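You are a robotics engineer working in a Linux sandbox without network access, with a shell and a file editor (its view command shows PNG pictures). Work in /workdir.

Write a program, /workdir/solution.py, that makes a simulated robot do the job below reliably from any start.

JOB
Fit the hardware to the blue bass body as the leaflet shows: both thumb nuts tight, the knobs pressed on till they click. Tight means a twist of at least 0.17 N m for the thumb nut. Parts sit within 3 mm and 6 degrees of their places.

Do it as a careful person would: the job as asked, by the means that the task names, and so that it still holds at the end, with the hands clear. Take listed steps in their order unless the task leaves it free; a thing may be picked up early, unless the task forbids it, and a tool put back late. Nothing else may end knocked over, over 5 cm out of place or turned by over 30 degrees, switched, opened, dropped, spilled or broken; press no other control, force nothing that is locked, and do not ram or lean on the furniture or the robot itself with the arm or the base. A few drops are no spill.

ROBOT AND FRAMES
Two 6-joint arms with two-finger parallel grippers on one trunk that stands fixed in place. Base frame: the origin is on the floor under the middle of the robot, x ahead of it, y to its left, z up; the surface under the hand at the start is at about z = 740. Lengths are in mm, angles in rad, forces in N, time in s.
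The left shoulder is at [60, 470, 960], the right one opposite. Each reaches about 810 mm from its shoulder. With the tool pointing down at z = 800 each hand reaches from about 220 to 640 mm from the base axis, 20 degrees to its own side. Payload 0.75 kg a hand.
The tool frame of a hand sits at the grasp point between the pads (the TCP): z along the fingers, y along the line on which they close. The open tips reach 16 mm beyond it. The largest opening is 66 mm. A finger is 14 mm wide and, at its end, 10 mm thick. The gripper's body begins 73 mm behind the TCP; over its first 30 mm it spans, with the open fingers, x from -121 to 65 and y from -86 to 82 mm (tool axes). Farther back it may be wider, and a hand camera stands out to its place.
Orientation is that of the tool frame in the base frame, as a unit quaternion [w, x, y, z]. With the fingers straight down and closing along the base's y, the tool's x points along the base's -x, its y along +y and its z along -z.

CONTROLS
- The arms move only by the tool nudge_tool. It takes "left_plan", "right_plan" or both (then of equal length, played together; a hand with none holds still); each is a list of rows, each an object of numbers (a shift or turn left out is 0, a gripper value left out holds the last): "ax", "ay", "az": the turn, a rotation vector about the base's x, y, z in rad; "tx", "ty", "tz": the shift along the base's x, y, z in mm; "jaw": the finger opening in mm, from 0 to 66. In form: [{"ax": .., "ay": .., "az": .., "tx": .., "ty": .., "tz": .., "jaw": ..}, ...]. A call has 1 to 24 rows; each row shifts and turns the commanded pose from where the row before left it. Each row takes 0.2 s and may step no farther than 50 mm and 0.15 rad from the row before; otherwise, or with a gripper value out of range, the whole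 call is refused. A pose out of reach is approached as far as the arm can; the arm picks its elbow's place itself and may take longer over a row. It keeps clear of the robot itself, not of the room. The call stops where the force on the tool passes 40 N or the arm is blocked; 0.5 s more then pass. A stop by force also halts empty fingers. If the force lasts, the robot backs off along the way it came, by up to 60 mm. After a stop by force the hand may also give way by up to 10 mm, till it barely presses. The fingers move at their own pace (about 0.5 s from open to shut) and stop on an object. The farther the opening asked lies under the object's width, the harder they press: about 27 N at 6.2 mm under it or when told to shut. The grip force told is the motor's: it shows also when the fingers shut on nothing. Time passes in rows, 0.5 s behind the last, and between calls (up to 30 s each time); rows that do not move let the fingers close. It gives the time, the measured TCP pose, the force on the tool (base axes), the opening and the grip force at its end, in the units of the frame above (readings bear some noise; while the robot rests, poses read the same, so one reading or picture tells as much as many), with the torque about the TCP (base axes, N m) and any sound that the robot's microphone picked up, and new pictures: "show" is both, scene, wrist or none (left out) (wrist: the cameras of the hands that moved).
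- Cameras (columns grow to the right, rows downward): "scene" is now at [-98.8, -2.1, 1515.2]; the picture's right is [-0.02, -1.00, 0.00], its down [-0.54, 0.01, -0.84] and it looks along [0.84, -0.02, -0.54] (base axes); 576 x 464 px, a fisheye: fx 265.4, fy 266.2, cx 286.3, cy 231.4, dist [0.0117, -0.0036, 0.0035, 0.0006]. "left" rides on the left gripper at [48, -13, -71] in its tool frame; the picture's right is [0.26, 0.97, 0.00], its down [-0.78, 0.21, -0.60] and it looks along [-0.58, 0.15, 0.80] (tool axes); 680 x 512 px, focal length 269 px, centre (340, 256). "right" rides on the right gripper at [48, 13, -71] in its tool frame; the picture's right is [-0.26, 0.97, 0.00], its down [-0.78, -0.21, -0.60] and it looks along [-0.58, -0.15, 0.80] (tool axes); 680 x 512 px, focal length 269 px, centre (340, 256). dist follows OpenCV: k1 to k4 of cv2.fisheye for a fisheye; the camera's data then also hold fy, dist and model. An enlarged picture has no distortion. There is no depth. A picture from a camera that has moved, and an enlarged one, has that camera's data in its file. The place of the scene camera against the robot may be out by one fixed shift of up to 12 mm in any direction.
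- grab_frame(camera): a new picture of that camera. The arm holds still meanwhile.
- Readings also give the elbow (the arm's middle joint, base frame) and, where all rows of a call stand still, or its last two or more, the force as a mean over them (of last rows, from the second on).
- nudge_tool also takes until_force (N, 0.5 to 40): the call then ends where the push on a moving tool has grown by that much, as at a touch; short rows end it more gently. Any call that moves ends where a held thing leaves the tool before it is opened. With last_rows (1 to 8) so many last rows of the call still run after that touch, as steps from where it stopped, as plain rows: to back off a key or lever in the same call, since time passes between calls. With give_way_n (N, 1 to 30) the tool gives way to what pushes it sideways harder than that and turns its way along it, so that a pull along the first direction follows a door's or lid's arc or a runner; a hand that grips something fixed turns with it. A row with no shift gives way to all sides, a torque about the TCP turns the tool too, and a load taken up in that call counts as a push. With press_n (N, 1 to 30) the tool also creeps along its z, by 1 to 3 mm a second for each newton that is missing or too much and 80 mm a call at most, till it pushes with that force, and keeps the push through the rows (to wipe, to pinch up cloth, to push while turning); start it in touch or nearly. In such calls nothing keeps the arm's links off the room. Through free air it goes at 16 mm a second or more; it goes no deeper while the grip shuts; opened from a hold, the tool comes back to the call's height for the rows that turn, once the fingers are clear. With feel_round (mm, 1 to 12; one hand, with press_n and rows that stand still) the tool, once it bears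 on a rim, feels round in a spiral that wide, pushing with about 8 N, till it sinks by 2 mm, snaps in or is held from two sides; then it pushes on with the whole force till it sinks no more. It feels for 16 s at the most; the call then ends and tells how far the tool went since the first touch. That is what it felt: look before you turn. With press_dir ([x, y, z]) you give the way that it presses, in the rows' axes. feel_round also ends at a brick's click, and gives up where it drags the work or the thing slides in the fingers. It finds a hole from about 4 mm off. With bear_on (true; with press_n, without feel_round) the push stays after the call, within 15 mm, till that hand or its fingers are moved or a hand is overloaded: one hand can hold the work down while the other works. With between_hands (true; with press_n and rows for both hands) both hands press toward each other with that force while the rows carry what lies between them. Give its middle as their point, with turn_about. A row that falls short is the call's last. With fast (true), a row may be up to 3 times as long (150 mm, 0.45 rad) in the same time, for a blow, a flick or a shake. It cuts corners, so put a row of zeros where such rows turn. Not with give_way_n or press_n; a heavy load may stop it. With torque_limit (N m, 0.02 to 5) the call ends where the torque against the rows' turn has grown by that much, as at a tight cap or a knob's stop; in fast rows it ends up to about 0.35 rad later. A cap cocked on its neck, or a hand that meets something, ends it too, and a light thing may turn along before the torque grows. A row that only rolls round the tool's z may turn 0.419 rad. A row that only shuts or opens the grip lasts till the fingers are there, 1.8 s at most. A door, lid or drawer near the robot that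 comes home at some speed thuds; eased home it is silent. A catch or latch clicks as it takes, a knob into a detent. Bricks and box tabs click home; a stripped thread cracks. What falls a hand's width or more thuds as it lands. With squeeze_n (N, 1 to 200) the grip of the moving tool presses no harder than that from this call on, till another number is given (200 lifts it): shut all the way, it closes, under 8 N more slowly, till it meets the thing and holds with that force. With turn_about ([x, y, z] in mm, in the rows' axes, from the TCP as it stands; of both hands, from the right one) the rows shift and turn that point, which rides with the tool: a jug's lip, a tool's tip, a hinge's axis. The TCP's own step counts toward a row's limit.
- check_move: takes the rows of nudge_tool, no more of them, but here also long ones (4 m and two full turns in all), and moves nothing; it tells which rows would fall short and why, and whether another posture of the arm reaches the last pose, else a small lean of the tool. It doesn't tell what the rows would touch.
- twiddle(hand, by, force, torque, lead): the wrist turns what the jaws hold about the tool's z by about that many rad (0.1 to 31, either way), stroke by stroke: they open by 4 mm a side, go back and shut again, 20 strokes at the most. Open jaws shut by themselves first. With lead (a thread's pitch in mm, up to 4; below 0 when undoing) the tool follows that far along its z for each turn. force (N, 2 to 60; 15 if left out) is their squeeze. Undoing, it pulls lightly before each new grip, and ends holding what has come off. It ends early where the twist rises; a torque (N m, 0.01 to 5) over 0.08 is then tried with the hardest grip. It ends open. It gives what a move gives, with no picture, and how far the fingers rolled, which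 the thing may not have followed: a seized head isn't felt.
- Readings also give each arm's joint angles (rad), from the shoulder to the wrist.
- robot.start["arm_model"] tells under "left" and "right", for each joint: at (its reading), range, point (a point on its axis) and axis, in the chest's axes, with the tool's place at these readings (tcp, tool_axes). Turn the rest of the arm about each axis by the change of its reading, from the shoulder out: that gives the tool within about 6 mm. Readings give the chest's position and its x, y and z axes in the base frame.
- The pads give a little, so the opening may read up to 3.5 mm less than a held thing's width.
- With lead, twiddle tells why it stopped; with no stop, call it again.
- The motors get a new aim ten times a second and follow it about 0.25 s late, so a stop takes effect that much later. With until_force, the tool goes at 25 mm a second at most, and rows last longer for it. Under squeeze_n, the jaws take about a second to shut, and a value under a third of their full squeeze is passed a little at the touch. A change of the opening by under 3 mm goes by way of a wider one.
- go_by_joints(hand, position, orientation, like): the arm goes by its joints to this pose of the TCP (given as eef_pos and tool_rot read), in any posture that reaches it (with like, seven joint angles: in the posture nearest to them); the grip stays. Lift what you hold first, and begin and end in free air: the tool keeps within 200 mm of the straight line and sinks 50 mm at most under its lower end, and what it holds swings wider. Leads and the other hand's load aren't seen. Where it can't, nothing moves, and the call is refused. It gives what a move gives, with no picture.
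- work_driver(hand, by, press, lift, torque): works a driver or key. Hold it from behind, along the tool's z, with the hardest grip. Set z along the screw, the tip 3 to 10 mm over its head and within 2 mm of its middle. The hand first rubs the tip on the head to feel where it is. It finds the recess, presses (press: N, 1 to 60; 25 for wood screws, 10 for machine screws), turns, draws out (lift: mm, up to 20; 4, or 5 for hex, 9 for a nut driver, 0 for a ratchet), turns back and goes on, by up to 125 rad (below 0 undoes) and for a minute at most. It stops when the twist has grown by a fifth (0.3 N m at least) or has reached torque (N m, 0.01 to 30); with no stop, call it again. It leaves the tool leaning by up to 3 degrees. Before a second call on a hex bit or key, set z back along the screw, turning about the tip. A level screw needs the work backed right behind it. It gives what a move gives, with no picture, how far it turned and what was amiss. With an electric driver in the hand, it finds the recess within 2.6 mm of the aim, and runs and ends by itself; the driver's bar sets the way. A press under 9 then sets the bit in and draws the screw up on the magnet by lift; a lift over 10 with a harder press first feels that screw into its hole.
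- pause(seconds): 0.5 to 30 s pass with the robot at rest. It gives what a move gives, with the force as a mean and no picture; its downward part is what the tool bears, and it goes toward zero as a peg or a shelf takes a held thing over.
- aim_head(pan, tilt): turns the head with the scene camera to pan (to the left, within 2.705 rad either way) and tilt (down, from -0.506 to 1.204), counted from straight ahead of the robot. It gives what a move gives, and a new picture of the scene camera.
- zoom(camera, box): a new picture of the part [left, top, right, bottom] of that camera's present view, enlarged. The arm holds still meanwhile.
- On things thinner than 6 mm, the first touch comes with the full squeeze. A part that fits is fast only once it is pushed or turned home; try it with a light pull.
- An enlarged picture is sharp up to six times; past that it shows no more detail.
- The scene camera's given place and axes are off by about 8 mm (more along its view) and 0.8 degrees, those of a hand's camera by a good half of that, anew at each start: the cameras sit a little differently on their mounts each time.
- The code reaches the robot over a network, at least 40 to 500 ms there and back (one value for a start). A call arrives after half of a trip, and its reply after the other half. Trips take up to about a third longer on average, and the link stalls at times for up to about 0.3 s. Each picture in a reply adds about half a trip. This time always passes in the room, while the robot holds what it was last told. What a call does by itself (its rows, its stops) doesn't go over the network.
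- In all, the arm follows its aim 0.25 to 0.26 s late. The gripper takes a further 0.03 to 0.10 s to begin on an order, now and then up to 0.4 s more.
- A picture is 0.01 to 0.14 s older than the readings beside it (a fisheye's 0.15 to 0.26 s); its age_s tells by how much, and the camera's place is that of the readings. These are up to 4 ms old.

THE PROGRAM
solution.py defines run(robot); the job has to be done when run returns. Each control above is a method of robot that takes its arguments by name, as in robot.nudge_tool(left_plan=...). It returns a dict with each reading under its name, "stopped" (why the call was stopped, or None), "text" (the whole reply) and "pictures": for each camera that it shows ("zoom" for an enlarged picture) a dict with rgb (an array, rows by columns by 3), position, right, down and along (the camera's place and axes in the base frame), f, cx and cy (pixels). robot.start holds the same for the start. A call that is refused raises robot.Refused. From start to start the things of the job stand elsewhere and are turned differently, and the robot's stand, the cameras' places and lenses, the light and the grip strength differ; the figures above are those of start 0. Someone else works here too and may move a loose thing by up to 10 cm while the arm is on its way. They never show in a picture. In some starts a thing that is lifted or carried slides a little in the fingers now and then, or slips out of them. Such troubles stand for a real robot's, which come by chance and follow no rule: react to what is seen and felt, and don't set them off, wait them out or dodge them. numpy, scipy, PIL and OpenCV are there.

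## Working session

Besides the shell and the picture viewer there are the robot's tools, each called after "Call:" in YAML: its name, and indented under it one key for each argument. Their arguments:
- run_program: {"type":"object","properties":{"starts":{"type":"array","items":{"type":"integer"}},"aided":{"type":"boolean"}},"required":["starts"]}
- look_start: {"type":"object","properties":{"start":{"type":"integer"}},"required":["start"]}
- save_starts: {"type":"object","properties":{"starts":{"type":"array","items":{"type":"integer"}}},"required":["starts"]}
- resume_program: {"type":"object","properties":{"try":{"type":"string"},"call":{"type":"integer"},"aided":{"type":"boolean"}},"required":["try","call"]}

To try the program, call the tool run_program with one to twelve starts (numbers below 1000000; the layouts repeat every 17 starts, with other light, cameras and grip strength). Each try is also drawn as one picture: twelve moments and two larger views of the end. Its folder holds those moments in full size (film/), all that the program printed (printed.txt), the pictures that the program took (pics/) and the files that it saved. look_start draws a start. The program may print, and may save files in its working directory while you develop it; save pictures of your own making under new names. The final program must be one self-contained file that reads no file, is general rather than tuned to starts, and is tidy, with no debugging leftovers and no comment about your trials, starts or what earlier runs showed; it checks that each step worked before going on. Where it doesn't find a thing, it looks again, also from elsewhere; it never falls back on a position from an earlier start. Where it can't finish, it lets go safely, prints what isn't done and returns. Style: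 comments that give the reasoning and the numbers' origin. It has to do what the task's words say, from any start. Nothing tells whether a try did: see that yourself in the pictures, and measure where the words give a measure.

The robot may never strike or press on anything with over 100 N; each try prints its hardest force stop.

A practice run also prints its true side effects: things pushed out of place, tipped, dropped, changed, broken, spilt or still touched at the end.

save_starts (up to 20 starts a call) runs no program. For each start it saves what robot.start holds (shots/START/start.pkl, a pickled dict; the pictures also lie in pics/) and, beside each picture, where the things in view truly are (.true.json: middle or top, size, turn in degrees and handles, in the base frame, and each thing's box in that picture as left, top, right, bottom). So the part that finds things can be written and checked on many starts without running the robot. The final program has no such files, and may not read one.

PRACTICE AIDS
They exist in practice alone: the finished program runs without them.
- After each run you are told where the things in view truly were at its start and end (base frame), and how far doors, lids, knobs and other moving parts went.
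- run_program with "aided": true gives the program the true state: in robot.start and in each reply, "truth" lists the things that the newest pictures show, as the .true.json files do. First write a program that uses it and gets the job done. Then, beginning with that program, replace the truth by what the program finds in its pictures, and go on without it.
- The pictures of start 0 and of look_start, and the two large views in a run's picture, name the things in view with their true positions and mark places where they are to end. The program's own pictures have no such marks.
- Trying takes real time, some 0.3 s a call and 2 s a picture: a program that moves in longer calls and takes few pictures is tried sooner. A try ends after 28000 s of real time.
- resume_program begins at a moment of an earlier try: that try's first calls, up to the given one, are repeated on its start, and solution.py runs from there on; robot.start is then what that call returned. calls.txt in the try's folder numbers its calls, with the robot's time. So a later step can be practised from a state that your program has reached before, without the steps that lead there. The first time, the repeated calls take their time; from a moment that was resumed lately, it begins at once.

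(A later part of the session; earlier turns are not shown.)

View /workdir/runs/041_start147/film.png

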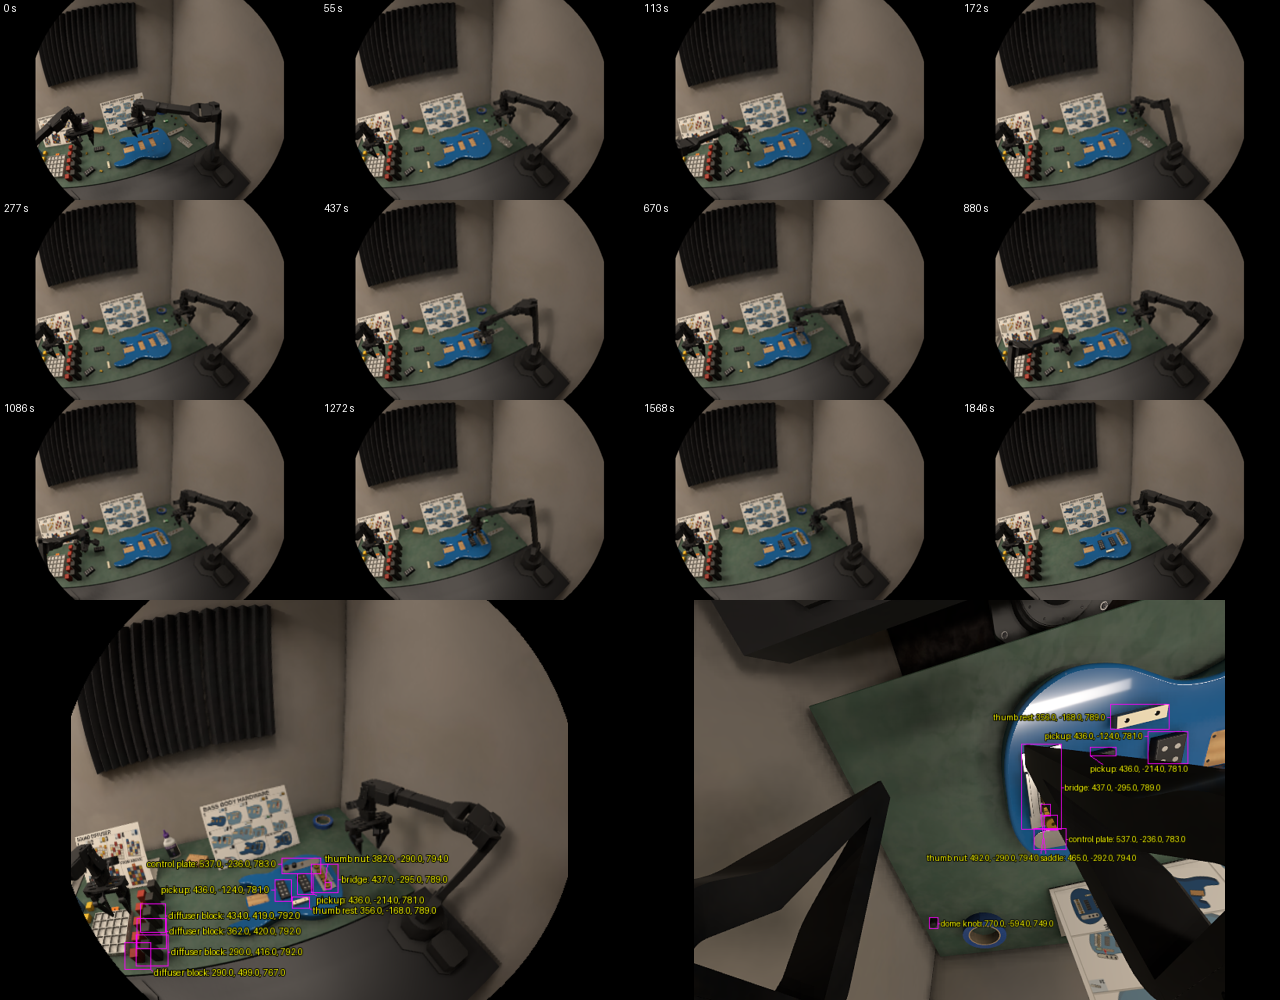

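```bash
cd /workdir && cat src/70_plan.py src/85_fetch.py
```

```text
# ---------------------------------------------------------------------------
# Planning grips and routes
# ---------------------------------------------------------------------------

RANDOM = np.random.default_rng(0)
GAZE = unit(np.array([-0.26, 0, 1]))  # the middle of what the open fingers leave in sight (tool axes)
# Slanting fingers reach farther; beyond these tilts one of the hand's cameras would touch the bench.
TILTS = np.radians([0, 10, -10, 20, -20, 24, -24, 27, -27, 30, -30, 33, -35, 36, 40, 44, 48, 52])
RIGHTING = (85, 72, 60, 47)  # by so many degrees the hand may turn a part that has fallen over


def hovering(T):
    """From so high over a grip the camera sees the part clear of the fingers. Where these
    slant it has to be lower, or the part would drop out of the picture."""
    return raised(T, min(55, 62 * abs(T[2, 2])))


def alike(kind, T):
    """The poses in which a part looks as it does at T."""
    count = kind.turns or 12
    return [T @ flat_pose(yaw=2 * np.pi * k / count) for k in range(count)]


class Grip:
    """The fingers come to `start`, open by `opening`, and hold the part at T, shut to `width`.
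    Both are poses of the tool in the part's frame; they differ if the fingers come askew and
    turn the part square to them. The lowest corner of their tips is level with `point`. A part
    that lies at `lying` when it is taken is let go at `landing`, and topples from there to `rests`."""

    def __init__(self, point, heading, tilt, skew, width, pad=PAD[0], lying=np.eye(4)):
        # The hold is 4 mm up the pads; leaning lowers a corner of their 10 mm wide tips.
        point = point + np.array([0, 0, 4 * np.cos(tilt) + 5 * abs(np.sin(tilt))])
        self.T, self.start = (inverse(lying) @ pose(point - axes @ (pad, 0, TIP - 4), axes)
                              for axes in (tool_axes(heading, tilt), tool_axes(heading + skew, tilt)))
        self.landing = self.rests = np.eye(4)
        self.width, self.tilt = width, tilt
        self.span = (width + 14 * abs(np.sin(skew))) / np.cos(skew)
        self.opening = min(OPEN, self.span + 12)
        self.cost = 5 * abs(tilt) + 6 * abs(skew)


@functools.cache
def grips(kind, final):
    """The ways to hold an upright part. A final grip is the one that fits it, so it is nearly
    upright and leaves room for the seat's rim; for a nut it is on the axis of the wrist's roll."""
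    rounds = np.radians(np.arange(0, 360, 15))
    if final and kind is NUT:
        return [Grip(kind.hold, heading, 0, 0, kind.width, pad=0.3) for heading in rounds]
    hold = kind.hold if final or kind is PLATE else np.minimum(kind.hold, (99, 99, 5.5))
    found = []
    for across in (0, 1) if kind.turns and not final else [kind.across]:
        width, length = kind.size[across], kind.size[1 - across]
        headings = np.pi / 2 * (1 - across) + np.array([0, np.pi]) if kind.turns else rounds
        # Beyond the diagonal, the fingers would turn the part the wrong way.
        skews = [s for s in np.radians([0, 15, -15, 30, -30, 45, -45]) if abs(s) < np.arctan2(length, width) - 0.15]
        shifts = [k * min(0.3 * length, 20) * np.eye(3)[1 - across] for k in (0, 1, -1)]
        if final or not kind.turns:
            skews, shifts = [0], shifts[:1]
        if not final and kind not in (BRIDGE, PLATE):
            shifts += [shift + (0, 0, 2.5) for shift in shifts] + [np.array([0, 0, kind.size[2] - 2.5 - hold[2]])]
        for heading, tilt, skew, shift in itertools.product(headings, TILTS[:5] if final else TILTS, skews, shifts):
            grip = Grip(hold + shift, heading, tilt, skew, width)
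            grip.cost += 2.5 * np.count_nonzero(shift[:2]) + shift[2]
            if grip.span < OPEN - 8:
                found.append(grip)
    if kind is BRIDGE and not final:
        # Where it lies against something, the fingers still fit into its outer wells, round the ribs.
        for heading, tilt in itertools.product((np.pi / 2, -np.pi / 2), TILTS[:5]):
            grip = Grip((0, -0.85, 5), heading, tilt, 0, 40.5)
            grip.opening, grip.cost = 46.5, grip.cost + 8
            found.append(grip)
    return sorted(found, key=lambda grip: grip.cost)


@functools.cache
def righting_grips(kind, lie, angles=RIGHTING + (0,)):
    """The ways to take a part that has fallen over, and to set it down turned so far toward
    upright that it topples the rest of the way. One on its top gets onto its side first.
    Where there is no room for that, it is only moved, if need be by its very top."""
    lying, found = kind.resting(LIES[lie]), []
    size, on_top = np.ptp(apply(lying, kind.points), axis=0), lie == len(LIES) - 1
    pivots = np.vstack([np.eye(2, 3), -np.eye(2, 3)]) if on_top else [unit(rotation_vector(LIES[lie][:3, :3]))]
    for pivot, degrees in itertools.product(pivots, angles):
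        excess = degrees - np.degrees(np.arctan2(size[:2] @ abs(pivot[1::-1]), size[2]))
        if degrees and excess < 9:
            continue
        landing, rests = (flat_pose(*kind.middle[:2]) @ kind.resting(pose(axes=rotation(-angle * pivot)) @ lying)
                          for angle in np.radians([degrees, 90 * (degrees > 0)]))
        # A round part on its side would be squeezed out by fingers that don't reach below its axis.
        higher = size[2] - (9 if degrees else 2.5) if kind.turns or on_top else size[2] / 2 - 3
        for quarter, tilt, height in itertools.product(range(4), TILTS, (size[2] / 2 - 5, higher)):
            by_hub = kind is NUT and on_top and height > 10
            width = 2 * HUB if by_hub else size[1 - quarter % 2]
            grip = Grip((0, 0, height), quarter * np.pi / 2, tilt, 0, width, lying=lying)
            grip.landing, grip.rests = landing, rests
            grip.cost += 100 / excess if degrees else 13
            lowest = [apply(landing @ grip.T, points)[:, 2].min() for points in (HAND, finger_points(grip.opening))]
            if grip.span < OPEN - 4 and lowest[0] > 8 and lowest[1] > 0.5:
                found.append(grip)
    return sorted(found, key=lambda grip: grip.cost)


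def any_grips(kind, T):
    """The grips by which a part at T can be moved, with their costs."""
    return [(grip.cost, grip) for grip in (righting_grips(kind, lie_of(T)) if lie_of(T) else grips(kind, False))]


class Planner:
    """A new attempt is to go another way: up to `whim` is added to the grips' costs at random,
    and the poses of the tool that have proved `blocked` are shunned."""

    def __init__(self, bench, body, obstacles, whim, blocked):
        self.bench, self.body, self.obstacles, self.whim, self.blocked = bench, body, obstacles, whim, blocked
        self.rightings = {}

    def strain(self, arm, T, jaw):
        """The cost of working at T: infinite if it can't be done, else growing with a lack of
        room and with an elbow that is nearly straight or a joint near its end. The very rim
        of the arm's reach is used only after two attempts have failed."""
        if not arm.may_reach(T):
            return np.inf
        hand = self.obstacles.around(apply(T, HAND))
        fingers = self.obstacles.beside(apply(T, finger_points(jaw)))
        easy = self.whim < 2
        q = arm.joints_for(T, easy=easy) if hand > 3 and fingers > 1 else None
        if q is None or arm.joints_for(hovering(T), q, easy) is None:
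            return np.inf
        shunned = sum(max(0, 12 - np.linalg.norm((T - other) @ (0, 30, -40, 1)) / 2) for other in self.blocked)
        cramped = max(0, 22 - hand) / 3 + max(0, 8 - fingers) / 1.5
        stretched = 5 * max(0, 0.9 - q[2]) + 2 * max(0, abs(q[5]) - 2.2) + 40 * max(0, 1 - arm.leeway(q))
        return shunned + cramped + stretched

    def picks(self, arm, P, rated):
        """The best of some grips on a part at P. Both lists hold cost and grip, the best first."""
        found = []
        for cost, grip in rated:
            if len(found) >= 16 and cost > found[0][0] + 3:
                break
            cost += self.strain(arm, P @ grip.start, grip.opening) + self.whim * RANDOM.random()
            if cost < np.inf:
                found = sorted(found + [(cost, grip)], key=lambda pick: pick[0])
        return found[:16]

    def righting(self, arm, kind, P):
        """The cost of taking a part at P so as to turn it upright; 30 stands for no way."""
        key = (arm, P.round(2).tobytes())
        if lie_of(P) and key not in self.rightings:
            best = 30
            for grip in righting_grips(kind, lie_of(P), RIGHTING):
                if grip.cost < best:
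                    best = min(best, grip.cost + self.strain(arm, P @ grip.start, grip.opening))
            self.rightings[key] = best
        return self.rightings.get(key, 0)

    def placing(self, arm, kind, grip, goal, held=None):
        """The cost of bringing a part to the goal in this grip, and the turn that suits best.
        `held` is the part's pose in the hand, where that has been seen."""
        tool = grip.landing @ (grip.T if held is None else inverse(held))
        options = [(self.strain(arm, T @ tool, grip.width + 2), T) for T in alike(kind, goal)]
        options = [(cost + (cost < np.inf and self.righting(arm, kind, T @ grip.rests)), T) for cost, T in options]
        return min(options, key=lambda option: option[0])

    def fitting_grips(self, arm, kind, goal):
        """The final grips that can bring a part to its goal, with their costs, the best first."""
        known, rated = {}, []
        for grip in grips(kind, True):
            key = grip if kind.turns else grip.tilt
            if key not in known:
                known[key] = self.placing(arm, kind, grip, goal)[0]
            rated.append((grip.cost + known[key], grip))
        return sorted((pair for pair in rated if pair[0] < np.inf), key=lambda pair: pair[0])

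    def free_places(self, kind, arms):
        """Poses for a part on the bare bench or on the body's flat face, those first that have
        most room and that the arms reach with most ease. As they may be scarce, a second round
        follows on a finer raster, in which the part's ends may lie on the margins."""
        grid, obstacles = self.bench.grid, self.obstacles
        face = grid.distance(~grid.polygon(apply(self.body, BODY_OUTLINE), False)) > 14
        for pocket in POCKETS + [NECK_POCKET]:
            face &= ~grid.polygon(apply(self.body, pocket_corners(pocket, 6)))
        ease = np.max([abs(np.linalg.norm(grid.xy - arm.shoulder[:2], axis=2) - 400) for arm in arms], 0)
        for step, share in ((10, 1), (5, 0.7)):
            spots, cells = [], np.s_[::step, ::step]
            for flat, z in ((self.bench.inland > 20, self.bench.level), (face, self.body[2, 3])):
                from_things = obstacles.distances[..., np.searchsorted(obstacles.levels, z + 1)]
                room = np.minimum(grid.distance(~flat) + 20, from_things)[cells]
                fair = flat[cells] & (room > 20) & (ease[cells] < 250)
                scores = ease[cells] - 2 * np.minimum(room, 60)
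                spots += [(score, np.r_[xy, z], flat) for score, xy in zip(scores[fair], grid.xy[cells][fair])]
            for _, point, flat in sorted(spots, key=lambda spot: spot[0] + 10 * self.whim * RANDOM.random()):
                for degrees in range(0, 360 // kind.turns, 2 * step) if kind.turns else [0]:
                    T = flat_pose(*point, np.radians(degrees)) @ kind.resting(np.eye(4))
                    under = apply(T, kind.points[kind.points[:, 2] == 0])
                    if flat[grid.index(point + share * (under - point))].all() and obstacles.beside(under) > 14:
                        yield T

    def relay(self, arm, kind, picks, fitter, fitting):
        """The cost, grip and place of the best way to set a part down where the fitting arm
        can take it in one of the fitting grips."""
        best, count = (np.inf, None, None), 0
        for place in itertools.islice(self.free_places(kind, (arm, fitter)), 1500 if picks else 0):
            onward = self.picks(fitter, place, fitting[:24])
            for cost, grip in picks if onward else ():
                if cost + onward[0][0] < best[0]:
                    placing, end = self.placing(arm, kind, grip, place)
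                    best = min(best, (cost + placing + onward[0][0], grip, end), key=lambda option: option[0])
            count += best[0] < np.inf
            if count > (40 if kind.turns else 3):
                break
        return best

    def shoves(self, arm, kind, P):
        """The ways to push a part at P along one of its sides with the edges of both fingers,
        each as cost, the tool's first pose in the part's frame, the opening and the shift."""
        points, middle = apply(P, kind.points), apply(P, kind.middle)
        core = points - 5 * unit((points - middle) * (1, 1, 0)) + (0, 0, 3)  # it may graze what it lies against
        side = P[:2, np.argmin(abs(P[2, :3]))]
        for heading in np.arctan2(side[1], side[0]) + np.radians(range(0, 360, 90 if kind.turns else 30)):
            ahead, across, _ = rotation((0, 0, heading)).T
            opening = min(36, 0.4 * np.ptp(points @ across))
            tip = middle + ahead * (((points - middle) @ ahead).min() - 13)
            tip[2] = points[:, 2].min() + min(kind.hold[2], 3)
            starts = [pose(tip + (0, 0, 5 * abs(np.sin(tilt))) - axes @ PAD, axes) for tilt in TILTS[:5]
                      for axes in (tool_axes(heading, tilt), tool_axes(heading + np.pi, tilt))]
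            for shift in np.outer(range(20, 121, 20), ahead):
                if self.obstacles.beside(core + shift) == 0 or self.bench.margin(core + shift) < 15:
                    break
                for T in starts:
                    cost = self.strain(arm, T, opening) + self.strain(arm, pose(shift + 8 * ahead) @ T, opening)
                    if cost < np.inf:
                        yield cost + tilt_of(T @ LIES[-1]) / 10, inverse(P) @ T, opening, shift + 8 * ahead

    def viewpoints(self, arm, target, distance):
        """Poses of the tool from which its camera looks at the target: the steepest first, and
        from farther off where there is no room."""
        bearing = np.arctan2(*(target - arm.shoulder)[1::-1])
        points = np.vstack([HAND, finger_points(OPEN)])
        for stretch, tilt, turn in corners((1, 1.3, 1.7), (0, 20, -20, 35, 50), (0, 45, -45, 90, -90, 135, -135)):
            axes = tool_axes(bearing + np.radians(turn), np.radians(tilt))
            T = pose(target - axes @ (GAZE * distance * stretch + arm.mount[:3, 3]), axes)
            if self.obstacles.around(apply(T, points)) > 25 and arm.joints_for(T) is not None:
                yield T

    def route(self, arm, goal, points):
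        """Joint angles that lead to the goal with room round the given points of the tool's
        frame: by as low a way as there is, drawn in toward the robot if need be."""
        end = arm.joints_for(goal, easy=False)
        if end is None:
            raise Trouble("a pose is out of reach")
        home = np.array([340.0, 0.6 * arm.shoulder[1]])
        for room, inward, level in corners((20, 6), (0, 0.35, 0.8), (0, 70, 100, 130, 170, 220, 280, 340)):
            legs = []
            for T, q in ((arm.tool(), arm.q), (goal, end)):
                rise = max(0, self.bench.level + level - T[2, 3])
                ways = [raised(T, z) for z in np.linspace(0, rise, int(rise / 60) + 2)[1:]]
                ways += [flat_pose(*inward * (home - T[:2, 3])) @ ways[-1]] * int(inward > 0)
                legs.append([arm.joints_for(way, q, easy=False) for way in ways if not np.allclose(way, T, atol=2)])
            path = legs[0] + legs[1][::-1] + [end]
            if all(q is not None for q in path) and self.clear(arm, path, points, room):
                return path
        raise Trouble("no clear route")

    def clear(self, arm, path, points, room):
        """Whether a path keeps this room. Right over a cramped end, it need keep no more than is there."""
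        ends = [apply(arm.tool(q), points) for q in (arm.q, path[-1])]
        gaps = [self.obstacles.around(end) - 3 for end in ends]
        for a, b in zip([arm.q] + path, path):
            for q in np.linspace(a, b, int((abs(b - a) / (1, 1, 1, 2, 2, 4)).max() / 0.025) + 2)[1:]:
                now = apply(arm.tool(q), points)
                needed = min(gap + 0.2 * abs(now - end)[:, :2].max() for gap, end in zip(gaps, ends))
                if self.obstacles.around(now) < min(room, needed):
                    return False
        return True


# ---------------------------------------------------------------------------
# Fetching the parts
# ---------------------------------------------------------------------------

class Handling(Searching):
    def sight_part(self, arm, part):
        """Gives a loose part's pose as it is seen from right above it."""
        kind, view, fallen = part.kind, self.rig.look(arm, part.points(), 10), lie_of(part.T) > 0

        def fitted(T, height):
            return Fit([view], kind.shape, T, kind.doubt(T, 4, height, 0.5 + 0.2 * lean_of(T), 3))

        # A small outline, or one without the top's marks, tells the height worse than the map does.
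        height = 0.3 if fallen else min(1.5, kind.size[0] / 45)
        fit = fitted(part.T, height)
        note("hover", kind.name, [round(float(fit.support), 2)], fit.count, tw(inverse(part.T) @ fit.T)); draw(fit, [view], "hover_" + kind.name)  #dev
        for turn, margin in [((0, 0, np.pi), 0.04)] * (kind.turns == 1) + [((np.pi, 0, 0), 0.15)] * fallen:
            other = fitted(part.T @ turn_about(kind.middle, turn), height)
            if self.convincing(other) and other.support > fit.support + margin:
                part.T = self.settled(kind, other.T)
                raise Trouble("it lies the other way round")
        # Dark bevels make a part look smaller, which a greater distance makes up for.
        if not self.convincing(fit) and not self.convincing(fitted(fit.T, 4)):
            self.lose(part)
            raise Trouble("it is no longer where it was")
        return fit.T

    def lose(self, part):
        self.loose.remove(part)
        self.last_seen, self.last_map = [part.middle()], self.bench

    @contextlib.contextmanager
    def noting_blocks(self, T):
        """If the hand is blocked on its way to T, later plans shun that pose."""
        try:
            yield
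        except Blocked:
            self.blocked.append(T)
            raise

    def descend(self, arm, T, height, opening):
        """Brings the fingers down to T from this height over it."""
        self.rig.approach(arm, raised(T, height), tolerance(2, 5, 2, 2), step=15, jaw=opening)
        self.rig.approach(arm, T, tolerance(0.9, 1, 1, 1.2), PAD, step=5)
        note("grip at", deg6(arm.error(T, PAD)))  #dev

    def reach_for(self, arm, part, start, opening):
        """Lowers the fingers to a pose in the part's frame, as the part is seen from above; gives that pose."""
        self.update()
        self.travel(arm, hovering(part.T @ start))
        T = self.sight_part(arm, part) @ start
        with self.noting_blocks(T):
            self.descend(arm, T, np.ptp(part.points()[:, 2]), opening)
        return T

    def pick(self, arm, part, grip):
        self.grasp(arm, part, grip, self.reach_for(arm, part, grip.start, grip.opening))

    def grasp(self, arm, part, grip, T):
        """Shuts the fingers, which were sent to T, on a part and lifts it."""
        self.lose(part)
        self.rig.clicked = False
        self.rig.set_jaw(arm, 0, squeeze_n=FULL)
        note("width", arm.width, arm.grip)  #dev
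        if not grip.width - 3.5 < arm.width < grip.span + 2.5:
            raise Trouble("the fingers missed it")
        # Shutting squares and centres the part between the fingers, but doesn't move it along them.
        part.arm, part.grip, part.T = arm, grip, inverse(grip.T)
        part.T[[0, 2], 3] += (inverse(arm.tool()) @ T)[[0, 2]] @ np.r_[PAD, 1] - PAD[[0, 2]]
        self.held = part
        self.update()
        self.rig.line(arm, raised(T, 35), 10)

    def gripping(self):
        return self.held is not None and self.held.arm.width > 0.6 * self.held.grip.width

    def check_hold(self):
        """Sees how the part lies in the fingers now, and tells whether that could be made out.
        It may have slid along the pads, or turned about the line between them."""
        part, arm = self.held, self.held.arm
        if not self.gripping():
            raise Trouble(f"the {part.kind.name} has left the fingers")
        view = self.rig.look(arm, apply(arm.tool(), part.points()), 12)
        view.camera = arm.mount
        to_part, fits = adjoint(inverse(part.T) @ pose(PAD - (0, 0, 4))), []
        for mm, degrees in ((1.2, 1.5), (4, 9)):
            cov = to_part @ spread((mm, 0.6, mm), (degrees / 3, degrees, degrees / 3)) @ to_part.T
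            fits.append(Fit([view], part.kind.shape, part.T, cov))
            note("held", part.kind.name, fits[-1].support, fits[-1].count, tw(inverse(part.T) @ fits[-1].T), arm.width); draw(fits[-1], [view], "held%d" % mm)  #dev
        # A match that lies beyond the fingertips is false, since they do hold the part.
        fit = self.likelier(*fits) if apply(fits[1].T, part.kind.points)[:, 2].min() < TIP - 2 else fits[0]
        if self.convincing(fit):
            part.T = fit.T
        return self.convincing(fit)

    def let_go(self):
        arm = self.held.arm
        self.rig.relax(arm)
        self.held = None
        self.rig.set_jaw(arm, min(OPEN, arm.width + 6), squeeze_n=FULL)
        self.rig.lift(arm, 25)

    def set_down(self, place):
        part, arm = self.held, self.held.arm
        self.travel(arm, raised(place @ part.grip.landing @ inverse(part.T), 35))
        seen = self.check_hold()
        T = place @ part.grip.landing @ inverse(part.T)
        with self.noting_blocks(T):
            self.rig.approach(arm, raised(T, 4 if seen else 15), tolerance(2, 1.5, 1.5, 2), part.T[:3, 3])
            self.rig.line(arm, raised(T, -1.5), 2, free=False)
        note("set down", deg6(arm.error(T, part.T[:3, 3])))  #dev
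        if not self.gripping():
            raise Trouble(f"the {part.kind.name} has left the fingers")
        now = arm.tool() @ part.T
        self.last_seen.insert(0, apply(now, part.kind.middle))
        self.let_go()
        if seen and np.allclose(part.grip.landing, np.eye(4)):
            self.last_seen = []
            self.adopt(Part(part.kind, flat_pose(*now[:2, 3], place[2, 3], yaw_of(now))))

    def put_away(self):
        """Sets the held part down on a free place, so that it can be taken anew."""
        part, options = self.held, []
        for place in itertools.islice(self.planner.free_places(part.kind, (part.arm, self.rig.right)), 600):
            options.append(self.planner.placing(part.arm, part.kind, part.grip, place, part.T))
            if options[-1][0] < 5 + self.whim + len(options) / 20:
                break
        cost, end = min(options, key=lambda option: option[0], default=(np.inf, None))
        if cost == np.inf:
            raise Trouble(f"there is no room to set the {part.kind.name} down")
        self.set_down(end)

    def shove(self, part):
        """Pushes a part that can hardly be gripped where it lies to where it can, or else farthest from there."""
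        kind, rig, options, rated = part.kind, self.rig, [], any_grips(part.kind, part.T)
        self.update(without=part)

        @functools.cache
        def hardship(*shift):
            picks = [pick for arm in rig.arms for pick in self.planner.picks(arm, pose(shift) @ part.T, rated)]
            return min([pick[0] for pick in picks] + [35 - np.linalg.norm(shift) / 6])

        for arm in rig.arms:
            for cost, start, opening, shift in self.planner.shoves(arm, kind, part.T):
                if hardship(*shift) < hardship(0, 0, 0) - 4:
                    cost += hardship(*shift) + np.linalg.norm(shift) / 30 + self.whim * RANDOM.random()
                    options.append((cost, arm, start, opening, shift))
        if not options:
            raise Trouble(f"there is no way to bring the {kind.name} from where it lies")
        _, arm, start, opening, shift = min(options, key=lambda option: option[0])
        note("shove", _, arm.side, shift, opening)  #dev
        T = self.reach_for(arm, part, start, opening)
        self.lose(part)
        self.last_seen.insert(0, part.middle() + shift)
        rig.line(arm, pose(shift) @ T, 4, free=False)
        rig.line(arm, pose(shift - 6 * unit(shift)) @ T, 4, free=False)
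        rig.lift(arm, 40)

    def fetch(self, seat):
        """Gets a part for a seat into the right hand, or a step nearer to that; the nearest
        comes first, since one that has gone astray may be in the way."""
        goal = self.body @ seat.release()
        parts = [part for part in self.loose if part.kind is seat.kind]
        parts.sort(key=lambda part: np.linalg.norm(part.middle() - goal[:3, 3]))
        if not any(self.bring(part, goal) for part in parts):
            self.shove(parts[0])

    def bring(self, part, goal):
        """A part that the right hand can't take in a grip that suits its seat is first set
        down where it can. Tells whether there was a way."""
        kind, right, lie = part.kind, self.rig.right, lie_of(part.T)
        self.update(without=part)
        fitting = self.planner.fitting_grips(right, kind, goal)
        direct = [] if lie else self.planner.picks(right, part.T, fitting)
        note("direct", kind.name, tw(part.T), fitting[0][0] if fitting else None, direct[0][0] if direct else None)  #dev
        if not direct or direct[0][0] > fitting[0][0] + 6 + self.whim:
            options = [(arm, self.planner.picks(arm, part.T, any_grips(kind, part.T))) for arm in self.rig.arms]
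            for arm, picks in sorted(options, key=lambda option: option[1][0][0] if option[1] else np.inf):
                cost, grip, place = self.planner.relay(arm, kind, picks, right, fitting)
                if cost < (direct[0][0] if direct else np.inf):
                    note("relay", arm.side, cost, picks[0][0], tw(place), "tilt", np.degrees(grip.tilt), "lands", tilt_of(grip.landing), lie_of(grip.rests))  #dev
                    self.pick(arm, part, grip)
                    self.set_down(place)
                    return True
        if direct:
            self.pick(right, part, direct[0][1])
        return bool(direct)
```

```bash
cd /workdir && cat src/40_arm.py src/80_job.py
```

```text
# ---------------------------------------------------------------------------
# One arm: kinematics, calibration and motion
# ---------------------------------------------------------------------------

JOINTS = [0, 1, 3, 4, 5, 6]  # the readings list seven joints, of which the third is fixed
TCP = np.zeros(3)


class Arm:
    """Joint angles are always those of the readings. The arm truly stands at these plus
    `offsets`, and its camera sits at `mount` in the tool's frame; both are calibrated."""

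    SCATTER = np.array([0.6, 2.0, 1.2, 0.6, 0.6, 0.6]) / 1000  # of where each joint stops; measured in free air

    def __init__(self, side, start):
        self.side = side
        model = start["arm_model"][side]
        chest = np.array(start["chest position"], float)
        self.rest = np.array(model["at"])[JOINTS]
        self.limits = np.array(model["range"])[JOINTS]
        # The forearm isn't to turn over, nor the wrist to get straight, where two joints line up.
        self.limits[3], self.limits[4, 0] = (-1.6, 1.6), 0.15
        self.pivots = np.array(model["point"])[JOINTS] + chest
        self.axes = unit(np.array(model["axis"])[JOINTS])
        u, _, vt = np.linalg.svd(np.array(model["tool_axes"]).T)
        self.rest_tool = pose(np.array(model["tcp"]) + chest, u @ vt)
        self.shoulder = self.pivots[1]
        self.length = np.linalg.norm(self.pivots[[2, 4]] - self.pivots[[1, 2]], axis=1).sum()
        self.wrist_in_tool = apply(inverse(self.rest_tool), self.pivots[4])
        self.offsets = np.zeros(6)
        self.read(start)
        self.given_mount = inverse(self.chain(self.q)[0]) @ picture_pose(start["pictures"][side])
        self.mount = self.given_mount
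        self.rebase()

    def chain(self, q):
        """The tool's pose by the model, and each joint's axis and a point on it."""
        R, t = np.eye(3), np.zeros(3)
        axes, pivots = np.empty((6, 3)), np.empty((6, 3))
        for j in range(6):
            axes[j], pivots[j] = R @ self.axes[j], R @ self.pivots[j] + t
            R = R @ rotation(self.axes[j] * (q[j] - self.rest[j]))
            t = pivots[j] - R @ self.pivots[j]
        return pose(t, R) @ self.rest_tool, axes, pivots

    def jacobian(self, q):
        T, axes, pivots = self.chain(q)
        return T, np.vstack([np.cross(axes, T[:3, 3] - pivots).T, axes.T])

    def tool(self, q=None):
        """Where the tool truly is."""
        return self.chain((self.q if q is None else q) + self.offsets)[0]

    def converge(self, T, q):
        """Joint angles of the plain model for the pose T, or None (Newton's method)."""
        for _ in range(40):
            now, J = self.jacobian(q)
            error = np.r_[T[:3, 3] - now[:3, 3], rotation_vector(T[:3, :3] @ now[:3, :3].T)]
            if abs(error[:3]).max() < 0.005 and abs(error[3:]).max() < 3e-5:
                return q
            step = np.linalg.lstsq(J, error, rcond=None)[0]
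            q = q + step * min(1, 0.5 / abs(step).max())
            q[2] = max(q[2], 0.3)  # the elbow stays up
        return None

    def wrist(self, T):
        """From the shoulder to the wrist, with the tool at T."""
        return apply(T, self.wrist_in_tool) - self.shoulder

    def may_reach(self, T):
        return np.linalg.norm(self.wrist(T)) < 0.99 * self.length

    def joints_for(self, T, near=None, easy=True):
        """Joint angles that truly bring the tool to T, or None if it is out of (easy) reach."""
        wrist = self.wrist(T)
        if np.linalg.norm(wrist) > (0.985 if easy else 0.997) * self.length:
            return None
        if near is None:
            rest = self.pivots[4] - self.shoulder
            swing = wrap(np.arctan2(wrist[1], wrist[0]) - np.arctan2(rest[1], rest[0]))
            near = np.array([self.rest[0] + swing * self.axes[0, 2], 0.4, 1.4, 0, 1.2, self.rest[5]])
            now, axes, _ = self.chain(near)
            across = T[:3, 1] - axes[5] * (T[:3, 1] @ axes[5])
            near[5] += np.arctan2(np.cross(now[:3, 1], across) @ axes[5], now[:3, 1] @ across)
        q = self.converge(T, near + self.offsets)
        if q is None:
            return None
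        q = wrap(q - self.offsets)
        return q if self.leeway(q) > (1 if easy else 0.25) else None

    def leeway(self, q):
        """How far the joints are from their ends, in shares of what easy work needs. The
        shoulder's end is what limits the reach at the bench, so less is given away there."""
        room = np.minimum(q - self.limits[:, 0], self.limits[:, 1] - q)
        return (room / (0.25, 0.06, 0.25, 0.25, 0.17, 0.25)).min()

    def read(self, reply):
        """Takes in a reply. The joint readings are rounded to 0.001 rad (0.5 mm at the
        tool), so they are sharpened with the tool's position, which comes to 0.1 mm."""
        q = np.array(reply[self.side + "_joint angles"])[JOINTS]
        T, J = self.jacobian(q)
        axes = quaternion_axes(reply[self.side + "_tool_rot"])
        error = np.r_[reply[self.side + "_eef_pos"] - T[:3, 3], rotation_vector(axes @ T[:3, :3].T)]
        weight = np.repeat([1 / 0.05, 1 / 0.0007], 3)
        rows = np.vstack([J * weight[:, None], np.eye(6) / 0.0004])
        self.q = q + np.linalg.lstsq(rows, np.r_[error * weight, np.zeros(6)], rcond=None)[0]
        self.width = reply[self.side + "_gripper_width"]
        self.grip = reply[self.side + "_grasp_force"]  #dev

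    def joints_at(self, picture):
        """The joint angles at which a picture was taken, from its camera's stated pose."""
        q = self.converge(picture_pose(picture) @ inverse(self.given_mount), self.q)
        return self.q if q is None else q

    def friction(self, q):
        """How far each joint trails its command (rad); measured in free air. The shoulder's
        share grows with the load on it, so with the tool's distance."""
        reach = np.linalg.norm(self.chain(q)[2][4, :2] - self.shoulder[:2])
        return np.array([1.9, 3 + 0.0245 * reach, 5.5, 2.1, 2.5, 1.9]) / 1000

    def sag(self, q):
        """The twist by which the command must lead the tool to make up for the weight of the
        arm and the hand; fitted to moves in free air."""
        T, _, pivots = self.chain(q)
        reach, height = (pivots[4] - self.shoulder) * (1, 1, 0), pivots[4, 2] - self.shoulder[2]
        shift = (0.0096 - 5e-5 * height) * reach + (0, 0, 0.046 * np.linalg.norm(reach))
        lever = T[:3, :3] @ (0.0084, 0, 0.009) + 5.3e-5 * reach
        return np.r_[shift, np.cross(lever, (0, 0, 1))]

    def rebase(self):
        """At the start and after a stop, the robot's command is the one that holds the arm still.
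        It is not told, so `bias` takes up the error of this guess: a shift in the base's axes
        and a turn in the tool's, which is how the rows carry it along."""
        self.bias, self.lessons = np.zeros(6), 0
        self.command = self.chain(self.q + self.lag(self.q))[0]

    def lag(self, q):
        """How far the command must lie ahead of each joint for it to feel no pull."""
        T, J = self.jacobian(q)
        return np.linalg.solve(J, self.sag(q) + np.r_[self.bias[:3], T[:3, :3] @ self.bias[3:]])

    def lead(self):
        """How much farther ahead than that the command lies now."""
        slack = self.q + self.lag(self.q)
        commanded = self.converge(self.command, slack)
        return np.zeros(6) if commanded is None else commanded - slack

    def learn_lag(self, before):
        """A joint that has just moved rests at the rim of its friction, give or take 5 mrad;
        so `bias` is averaged over some eight moves."""
        moved = self.q - before
        surprise = (self.lead() - np.sign(moved) * self.friction(self.q)) * (abs(moved) > 0.002)
        self.lessons += 1
        T, J = self.jacobian(self.q)
        twist = J @ surprise / min(self.lessons, 8)
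        self.bias = self.bias + np.r_[twist[:3], twist[3:] @ T[:3, :3]]

    def command_for(self, q, before, heavy):
        """The commanded pose that makes the joints go from `before` to q. A heavy hand has its
        shoulder on the point of giving way, so it follows whatever sinks under it."""
        way = np.clip((q - before) / 0.001, -1, 1)
        way[1] = 1 if heavy else way[1]
        return self.chain(q + self.lag(q) + way * self.friction(q))[0]

    def leverage(self, point):
        """How a point of the tool shifts, and the tool turns, with each joint."""
        now, axes, pivots = self.chain(self.q + self.offsets)
        return np.vstack([np.cross(axes, apply(now, point) - pivots).T, axes.T])

    def swung(self, rise, point=TCP):
        """Joint angles at which the shoulder alone has raised a point of the tool by so much."""
        return self.q + np.eye(6)[1] * rise / self.leverage(point)[2, 1]

    def correction(self, T, point, scale):
        """Joint angles that bring a point of the tool nearer to where it is at T. A joint
        that is set going stops a little at random, so only those are used that gain more
        than they scatter: for the last fraction of a millimetre, those of the wrist."""
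        J, error = scale @ self.leverage(point), scale @ self.error(T, point)
        best = (np.inf, None)
        for choice in range(64):
            used = choice >> np.arange(6) & 1
            step = np.linalg.solve((J * used).T @ (J * used) + 0.01 * np.eye(6), (J * used).T @ error)
            cost = np.sum((error - J @ step) ** 2) + np.sum((J * used * self.SCATTER) ** 2)
            best = min(best, (cost, choice, step))
        return self.q + best[2]

    def error(self, T, point):
        """What a point of the tool, and its turn, still lack of the pose T (base axes)."""
        now = self.tool()
        return np.r_[apply(T, point) - apply(now, point), rotation_vector(T[:3, :3] @ now[:3, :3].T)]

    def rows_to(self, commands, stretch=1):
        """The rows of nudge_tool that lead through these commanded poses."""
        rows = []
        for T in commands:
            change = np.r_[T[:3, 3] - self.command[:3, 3], rotation_vector(T[:3, :3] @ self.command[:3, :3].T)]
            count = int(max(np.linalg.norm(change[:3]) / 48, np.linalg.norm(change[3:]) / 0.145) / stretch) + 1
            rows += [dict(zip(("tx", "ty", "tz", "ax", "ay", "az"), map(float, change / count))) for _ in range(count)]
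            self.command = T
        return rows



# ---------------------------------------------------------------------------
# Getting to know the bench, and finding the parts on it
# ---------------------------------------------------------------------------

class Part:
    """A part that lies about at T or, once it has an arm and a grip, lies at T in that hand."""

    def __init__(self, kind, T):
        self.kind, self.T = kind, T
        self.arm = self.grip = None

    def points(self):
        return apply(self.T, self.kind.points)

    def middle(self):
        return apply(self.T, self.kind.middle)


class Workshop:
    """What is known of the bench, the body and the parts, and the ways to look at them."""

    # Poses for the survey: x, distance from the middle line, heading toward the arm's own
    # side, tilt. They keep the hand between the shoulders, where no wall can stand, and well
    # above all that stands on the bench. The last is where the arm waits.
    SURVEY = [(300, 110, 0, -10), (440, 130, -20, 5), (530, 260, -30, 5), (530, 420, 0, 0),
              (430, 440, 90, -10), (400, 440, -90, -15), (310, 400, 0, -10)]
    SURVEY_HEIGHT = 280.0

    def __init__(self, robot):
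        self.rig = Rig(robot)
        self.seats, self.loose, self.held = leaflet(), [], None
        self.body = self.bench = self.planner = None
        self.whim, self.blocked, self.mapped = 0.0, [], False

    def waiting_pose(self, arm, station=-1):
        x, y, heading, tilt = self.SURVEY[station]
        side = np.sign(arm.shoulder[1])
        return pose((x, side * y, BENCH + self.SURVEY_HEIGHT), tool_axes(side * np.radians(heading), np.radians(tilt)))

    def park(self, arm):
        if self.planner is None:
            self.rig.follow(arm, [arm.joints_for(self.waiting_pose(arm))], OPEN)
        elif np.linalg.norm(arm.tool()[:3, 3] - self.waiting_pose(arm)[:3, 3]) > 40:
            self.travel(arm, self.waiting_pose(arm))

    def survey(self, shift=(0, 0)):
        """Looks over the whole bench with both hands and maps it anew."""
        views = []
        for arm in self.rig.arms:
            self.park(arm)
        for arm in self.rig.arms:
            for station in range(len(self.SURVEY)):
                q = arm.joints_for(flat_pose(*shift) @ self.waiting_pose(arm, station), easy=False)
                if q is not None:
                    self.rig.follow(arm, [q], OPEN)
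                    views.append(self.rig.look(arm))
        body, agreement = find_body([view for view in views if view.arm is self.rig.right], BENCH + BODY_HEIGHT)
        note("body", tw(body), agreement)  #dev
        if agreement < 0.3:
            raise Trouble("the body is not in sight")
        if self.body is None:
            self.calibrate(body)
            for view in views:
                view.camera = view.arm.tool(view.q) @ view.arm.mount
                self.rig.hide_fingers(view.arm, view)
        elif not self.mapped:
            self.body = raised(body, self.body[2, 3] - body[2, 3])
        self.bench, self.mapped = Bench(views, self.body, [part.points() for part in self.loose]), True
        self.update()
        drawmap(self.bench)  #dev

    def calibrate(self, body):
        calibration, pockets = Calibration(self.rig.arms, body), Shape(marks=[pocket_edges(p) for p in POCKETS])
        for arm in self.rig.arms[::-1]:
            stations, seen, jaws = self.stations(arm, calibration.body, pockets), 0, [30, OPEN]
            while stations and (seen < 6 or jaws and seen < 12):
                # The nearest view comes first, then always the one that tells most.
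                telling = [(seen > 0) * np.linalg.slogdet(calibration.uncertainty(arm, q))[1] - 6 * np.log(distance)
                           for q, distance in stations]
                q, distance = stations.pop(int(np.argmax(telling)))
                self.rig.follow(arm, [q], OPEN)
                cov = calibration.uncertainty(arm, arm.q)
                margin = 15 + 2 * np.sqrt(cov.diagonal().max())
                view = self.rig.look(arm, apply(calibration.body, pockets.points), margin)
                fit = Fit([view], pockets, calibration.body, cov)
                note("body", len(stations), distance, fit.support, fit.count, tw(inverse(calibration.body) @ fit.T)); draw(fit, [view], "body")  #dev
                if fit.support > 0.75 and fit.count > 100:
                    calibration.add(arm, view.q, view.camera, fit)
                    seen += 1
                if jaws and self.sight_fingers(arm, jaws[0], calibration):
                    jaws.pop(0)
            self.park(arm)
            note("offsets", np.degrees(arm.offsets), tw(inverse(arm.given_mount) @ arm.mount), calibration.body[:3, 3])  #dev
            if seen < 4 or len(jaws) > 1:
                raise Trouble("the cameras can't be calibrated")
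        self.body = calibration.body

    def sight_fingers(self, arm, jaw, calibration):
        """The fingertips tell where the camera sits, if they stand out from what is behind them."""
        if jaw != OPEN:
            self.rig.set_jaw(arm, jaw)
        fingers = finger_edges(arm.width)
        view = self.rig.look(arm, apply(arm.tool(), fingers.points), 8, mask=False)
        view.camera = arm.mount
        fit = Fit([view], fingers, np.eye(4), calibration.uncertainty(arm, None))
        note("finger", fit.support, tw(fit.T)); draw(fit, [view], "finger")  #dev
        if fit.support > 0.9:
            calibration.add(arm, None, view.camera, fit)
        return fit.support > 0.9

    def stations(self, arm, body, pockets):
        """Postures over the near side of the bench that have most of the pockets in sight."""
        view, found = View(self.rig.lenses[arm.side], arm.mount), []
        self.rig.hide_fingers(arm, view)
        points = apply(body, pockets.points[::4])
        bearing = np.arctan2(*(points.mean(0) - arm.shoulder)[1::-1])
        for swing, reach, height in corners((-0.3, 0, 0.3), (330, 440, 540), (130, 220)):
            position = apply(flat_pose(*arm.shoulder[:2], body[2, 3], bearing + swing), (reach, 0, height))
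            if position[0] > points[:, 0].mean() + 40 or abs(position[1]) > 450:
                continue
            for turn, tilt, _ in np.radians(corners((0, 45, -45, 90, -90, 140, -140), (-20, 5, 30, 45), [0])):
                T = pose(position, tool_axes(bearing + turn, tilt))
                q = arm.joints_for(T) if view.shows(apply(inverse(T), points)).mean() > 0.75 else None
                if q is not None:
                    found.append((q, np.linalg.norm(apply(T, arm.mount[:3, 3]) - points.mean(0))))
        return found

    def fitted(self):
        return [seat for seat in self.seats if seat.part is not None]

    def parts(self, without=None):
        """The kinds and poses of the parts that are known to lie about or on the body."""
        loose = [(part.kind, part.T) for part in self.loose if part is not without]
        return loose + [(seat.kind, self.body @ seat.part) for seat in self.fitted()]

    def update(self, without=None):
        """Renews the planner's obstacles, leaving out the part that is to be taken."""
        obstacles = Obstacles(self.bench, self.body, self.parts(without))
        self.planner = Planner(self.bench, self.body, obstacles, self.whim, self.blocked)

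    def travel(self, arm, T):
        """Takes the hand to T, open unless it holds a part, while the other arm waits aside."""
        for other in self.rig.arms:
            if other is not arm and not np.allclose(T, self.waiting_pose(arm)):
                self.park(other)
        holding = self.held is not None and self.held.arm is arm
        points = [HAND, finger_points(arm.width), self.held.points()] if holding else [HAND, finger_points(OPEN)]
        self.rig.follow(arm, self.planner.route(arm, T, np.vstack(points)), None if holding else OPEN)

    def nearer_arm(self, point):
        """The right arm does the fitting, so it is preferred by 100 mm."""
        left, right = (np.linalg.norm(point[:2] - arm.shoulder[:2]) for arm in self.rig.arms)
        return self.rig.arms[int(right - 100 < left)]

    def lacking(self):
        """The kinds of which more are still to be fitted than are known to lie about."""
        wanted, known = [seat.kind for seat in self.seats if seat.part is None], [part.kind for part in self.loose]
        return [kind for kind in dict.fromkeys(wanted) if wanted.count(kind) > known.count(kind)]

    def take_stock(self):
        """Has a close look at the spots that may be parts, the fair matches first."""
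        waiting = sorted(self.bench.spots, key=lambda spot: spot.middle[1])
        for limit in (1.0, 1.8):
            for spot in list(waiting):
                if any(spot.unlike(kind) < limit for kind in self.lacking()):
                    waiting.remove(spot)
                    with contextlib.suppress(Trouble):  # what is missed here is searched for when its turn comes
                        self.inspect(spot, [kind for kind in self.lacking() if spot.unlike(kind) < 3])

    def inspect(self, spot, kinds):
        """Notes the part on a spot, if it is of one of these kinds and stands upright."""
        arm, length = self.nearer_arm(spot.middle), max(kind.size[0] for kind in kinds)
        T = next(self.planner.viewpoints(arm, spot.middle, 150 + 0.5 * length), None)
        if T is None:
            return
        self.travel(arm, T)
        view = self.rig.look(arm, spot.middle + turned([(length / 2, 0), (length / 2, 20)]), 12)
        fits = []
        for kind in kinds:
            # The footprint of a small part tells little about its turn.
            turns = {SADDLE: range(0, 180, 30), BATTERY: (0, 25, -25, 180, 205, 155)}.get(kind)
            for turn in np.radians(turns or (0, 180)[:1 + (kind.turns == 1)]):
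                guess = flat_pose(*spot.middle, spot.yaw + turn) @ kind.resting(np.eye(4))
                fits.append((Fit([view], kind.shape, guess, kind.doubt(guess, 6, 1.5, 0.5, 10 if turns else 5)), kind))
        fit, kind = max(fits, key=lambda pair: pair[0].support)
        note("inspect", kind.name, arm.side, "%.1f" % spot.unlike(kind), {k.name: round(max(float(f.support) for f, j in fits if j is k), 2) for k in kinds}, fit.count, tw(fit.T)); draw(fit, [view], "inspect_" + kind.name)  #dev
        if fit.support > 0.6:
            self.adopt(Part(kind, flat_pose(*fit.T[:2, 3], spot.middle[2], yaw_of(fit.T))))

    def adopt(self, part, earlier=None):
        self.bench.take(part.points(), earlier)
        self.loose.append(part)
        self.update()

    @staticmethod
    def convincing(fit):
        return fit.support > 0.5 and fit.count > 20

    @staticmethod
    def likelier(near, far):
        """Of two fits, the one that was allowed farther from the guess has to explain clearly more."""
        return far if far.support > near.support + 0.08 and far.count > near.count + 5 else near

    def held_pieces(self, arm):
        return [apply(arm.tool() @ self.held.T, piece) for piece in self.held.kind.shape.pieces] if self.held else []

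    def landmarks(self):
        """The body as it looks by now: its empty pockets and the parts fitted so far."""
        taken = [seat.pose()[:2, 3] for seat in self.seats if seat.filled]
        marks = [pocket_edges(pocket) for pocket in POCKETS
                 if not any(np.allclose(xy, pocket[:2], atol=5) for xy in taken)]
        pieces, screens = [], []
        for seat in self.seats:
            if seat.part is not None and seat.kind in (PICKUP, REST):
                marks.append(moved(seat.part, seat.kind.shape.marks))
            if seat.filled:
                outlined = seat.part is not None and seat.kind in (REST, PLATE)
                (pieces if outlined else screens).extend(apply(seat.known(), piece) for piece in seat.kind.shape.pieces)
        return Shape(pieces, marks, 2.5, screens)

    def outlooks(self, arm, target, distance, count):
        """Some viewpoints for a place on the body. If they can, they have its landmarks in sight too,
        for without these the camera's place is known to 2 mm only."""
        landmarks = self.landmarks()

        def oriented(T):
            view = View(self.rig.lenses[arm.side], T @ arm.mount)
            self.rig.hide_fingers(arm, view)
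            return len(landmarks.edges(view, self.body)) > 80

        poses = list(itertools.islice(self.planner.viewpoints(arm, target, distance), 3 * count))
        if not poses:
            raise Trouble("it can't be looked at")
        return (list(filter(oriented, poses)) or poses)[:count]

    def sight_body(self, arm):
        """Finds the body anew from where the hand is. That follows any shift of it, and takes
        up what the calibration has left of the arm's errors in this posture."""
        view, landmarks = self.rig.look(arm), self.landmarks()
        for piece in self.held_pieces(arm) + [part.points() for part in self.loose]:
            view.hide(piece, 4)
        if len(landmarks.edges(view, self.body)) < 40:
            return self.body
        for cov in (spread((1.5, 1.5, 0.8), (0.25, 0.25, 0.5)), spread((8, 8, 0.8), (0.25, 0.25, 3))):
            fit = Fit([view], landmarks, self.body, cov)
            note("landmarks", fit.support, fit.count, tw(inverse(self.body) @ fit.T), "sd", deg6(np.sqrt(np.diag(fit.cov)))); draw(fit, [view], "landmarks")  #dev
            if fit.support > 0.6:
                self.body = flat_pose(*fit.T[:2, 3], self.body[2, 3], yaw_of(fit.T))
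                return fit.T
        self.mapped = False
        raise Trouble("the body is not where it was")

    def seat_view(self, arm, body, seat):
        """An enlarged view of a seat, in the body's frame, with the parts round it masked."""
        T = body @ seat.pose()
        view = self.rig.look(arm, apply(T, seat.kind.points), 10)
        others = [apply(body @ other.part, piece)
                  for other in self.fitted() if other is not seat for piece in other.kind.shape.pieces]
        higher = [piece for piece in others if piece[:, 2].max() > apply(T, seat.kind.middle)[2]]
        for piece in higher + self.held_pieces(arm):
            view.hide(piece, 2)
        view.camera = inverse(body) @ view.camera
        return view

    @staticmethod
    def fit_seated(views, kind, guess, doubt):
        """Fits a part in its seat, of which nothing shows from 4 mm under the body's face down."""
        shape = Shape(kind.shape.pieces, [kind.shape.marks], kind.shape.step, floor=-guess[2, 3] - 4)
        fit = Fit(views, shape, guess, kind.doubt(guess, *doubt))
        note("seated", kind.name, fit.support, fit.count, tw(inverse(guess) @ fit.T), "sd", deg6(np.sqrt(np.diag(fit.cov)))); draw(fit, views, "seat_" + kind.name)  #dev
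        return fit

    def sight_fitted(self, arm, body, seat, doubt):
        """Finds a fitted part anew from where the hand is."""
        return self.fit_seated([self.seat_view(arm, body, seat)], seat.kind, seat.part, doubt)
```

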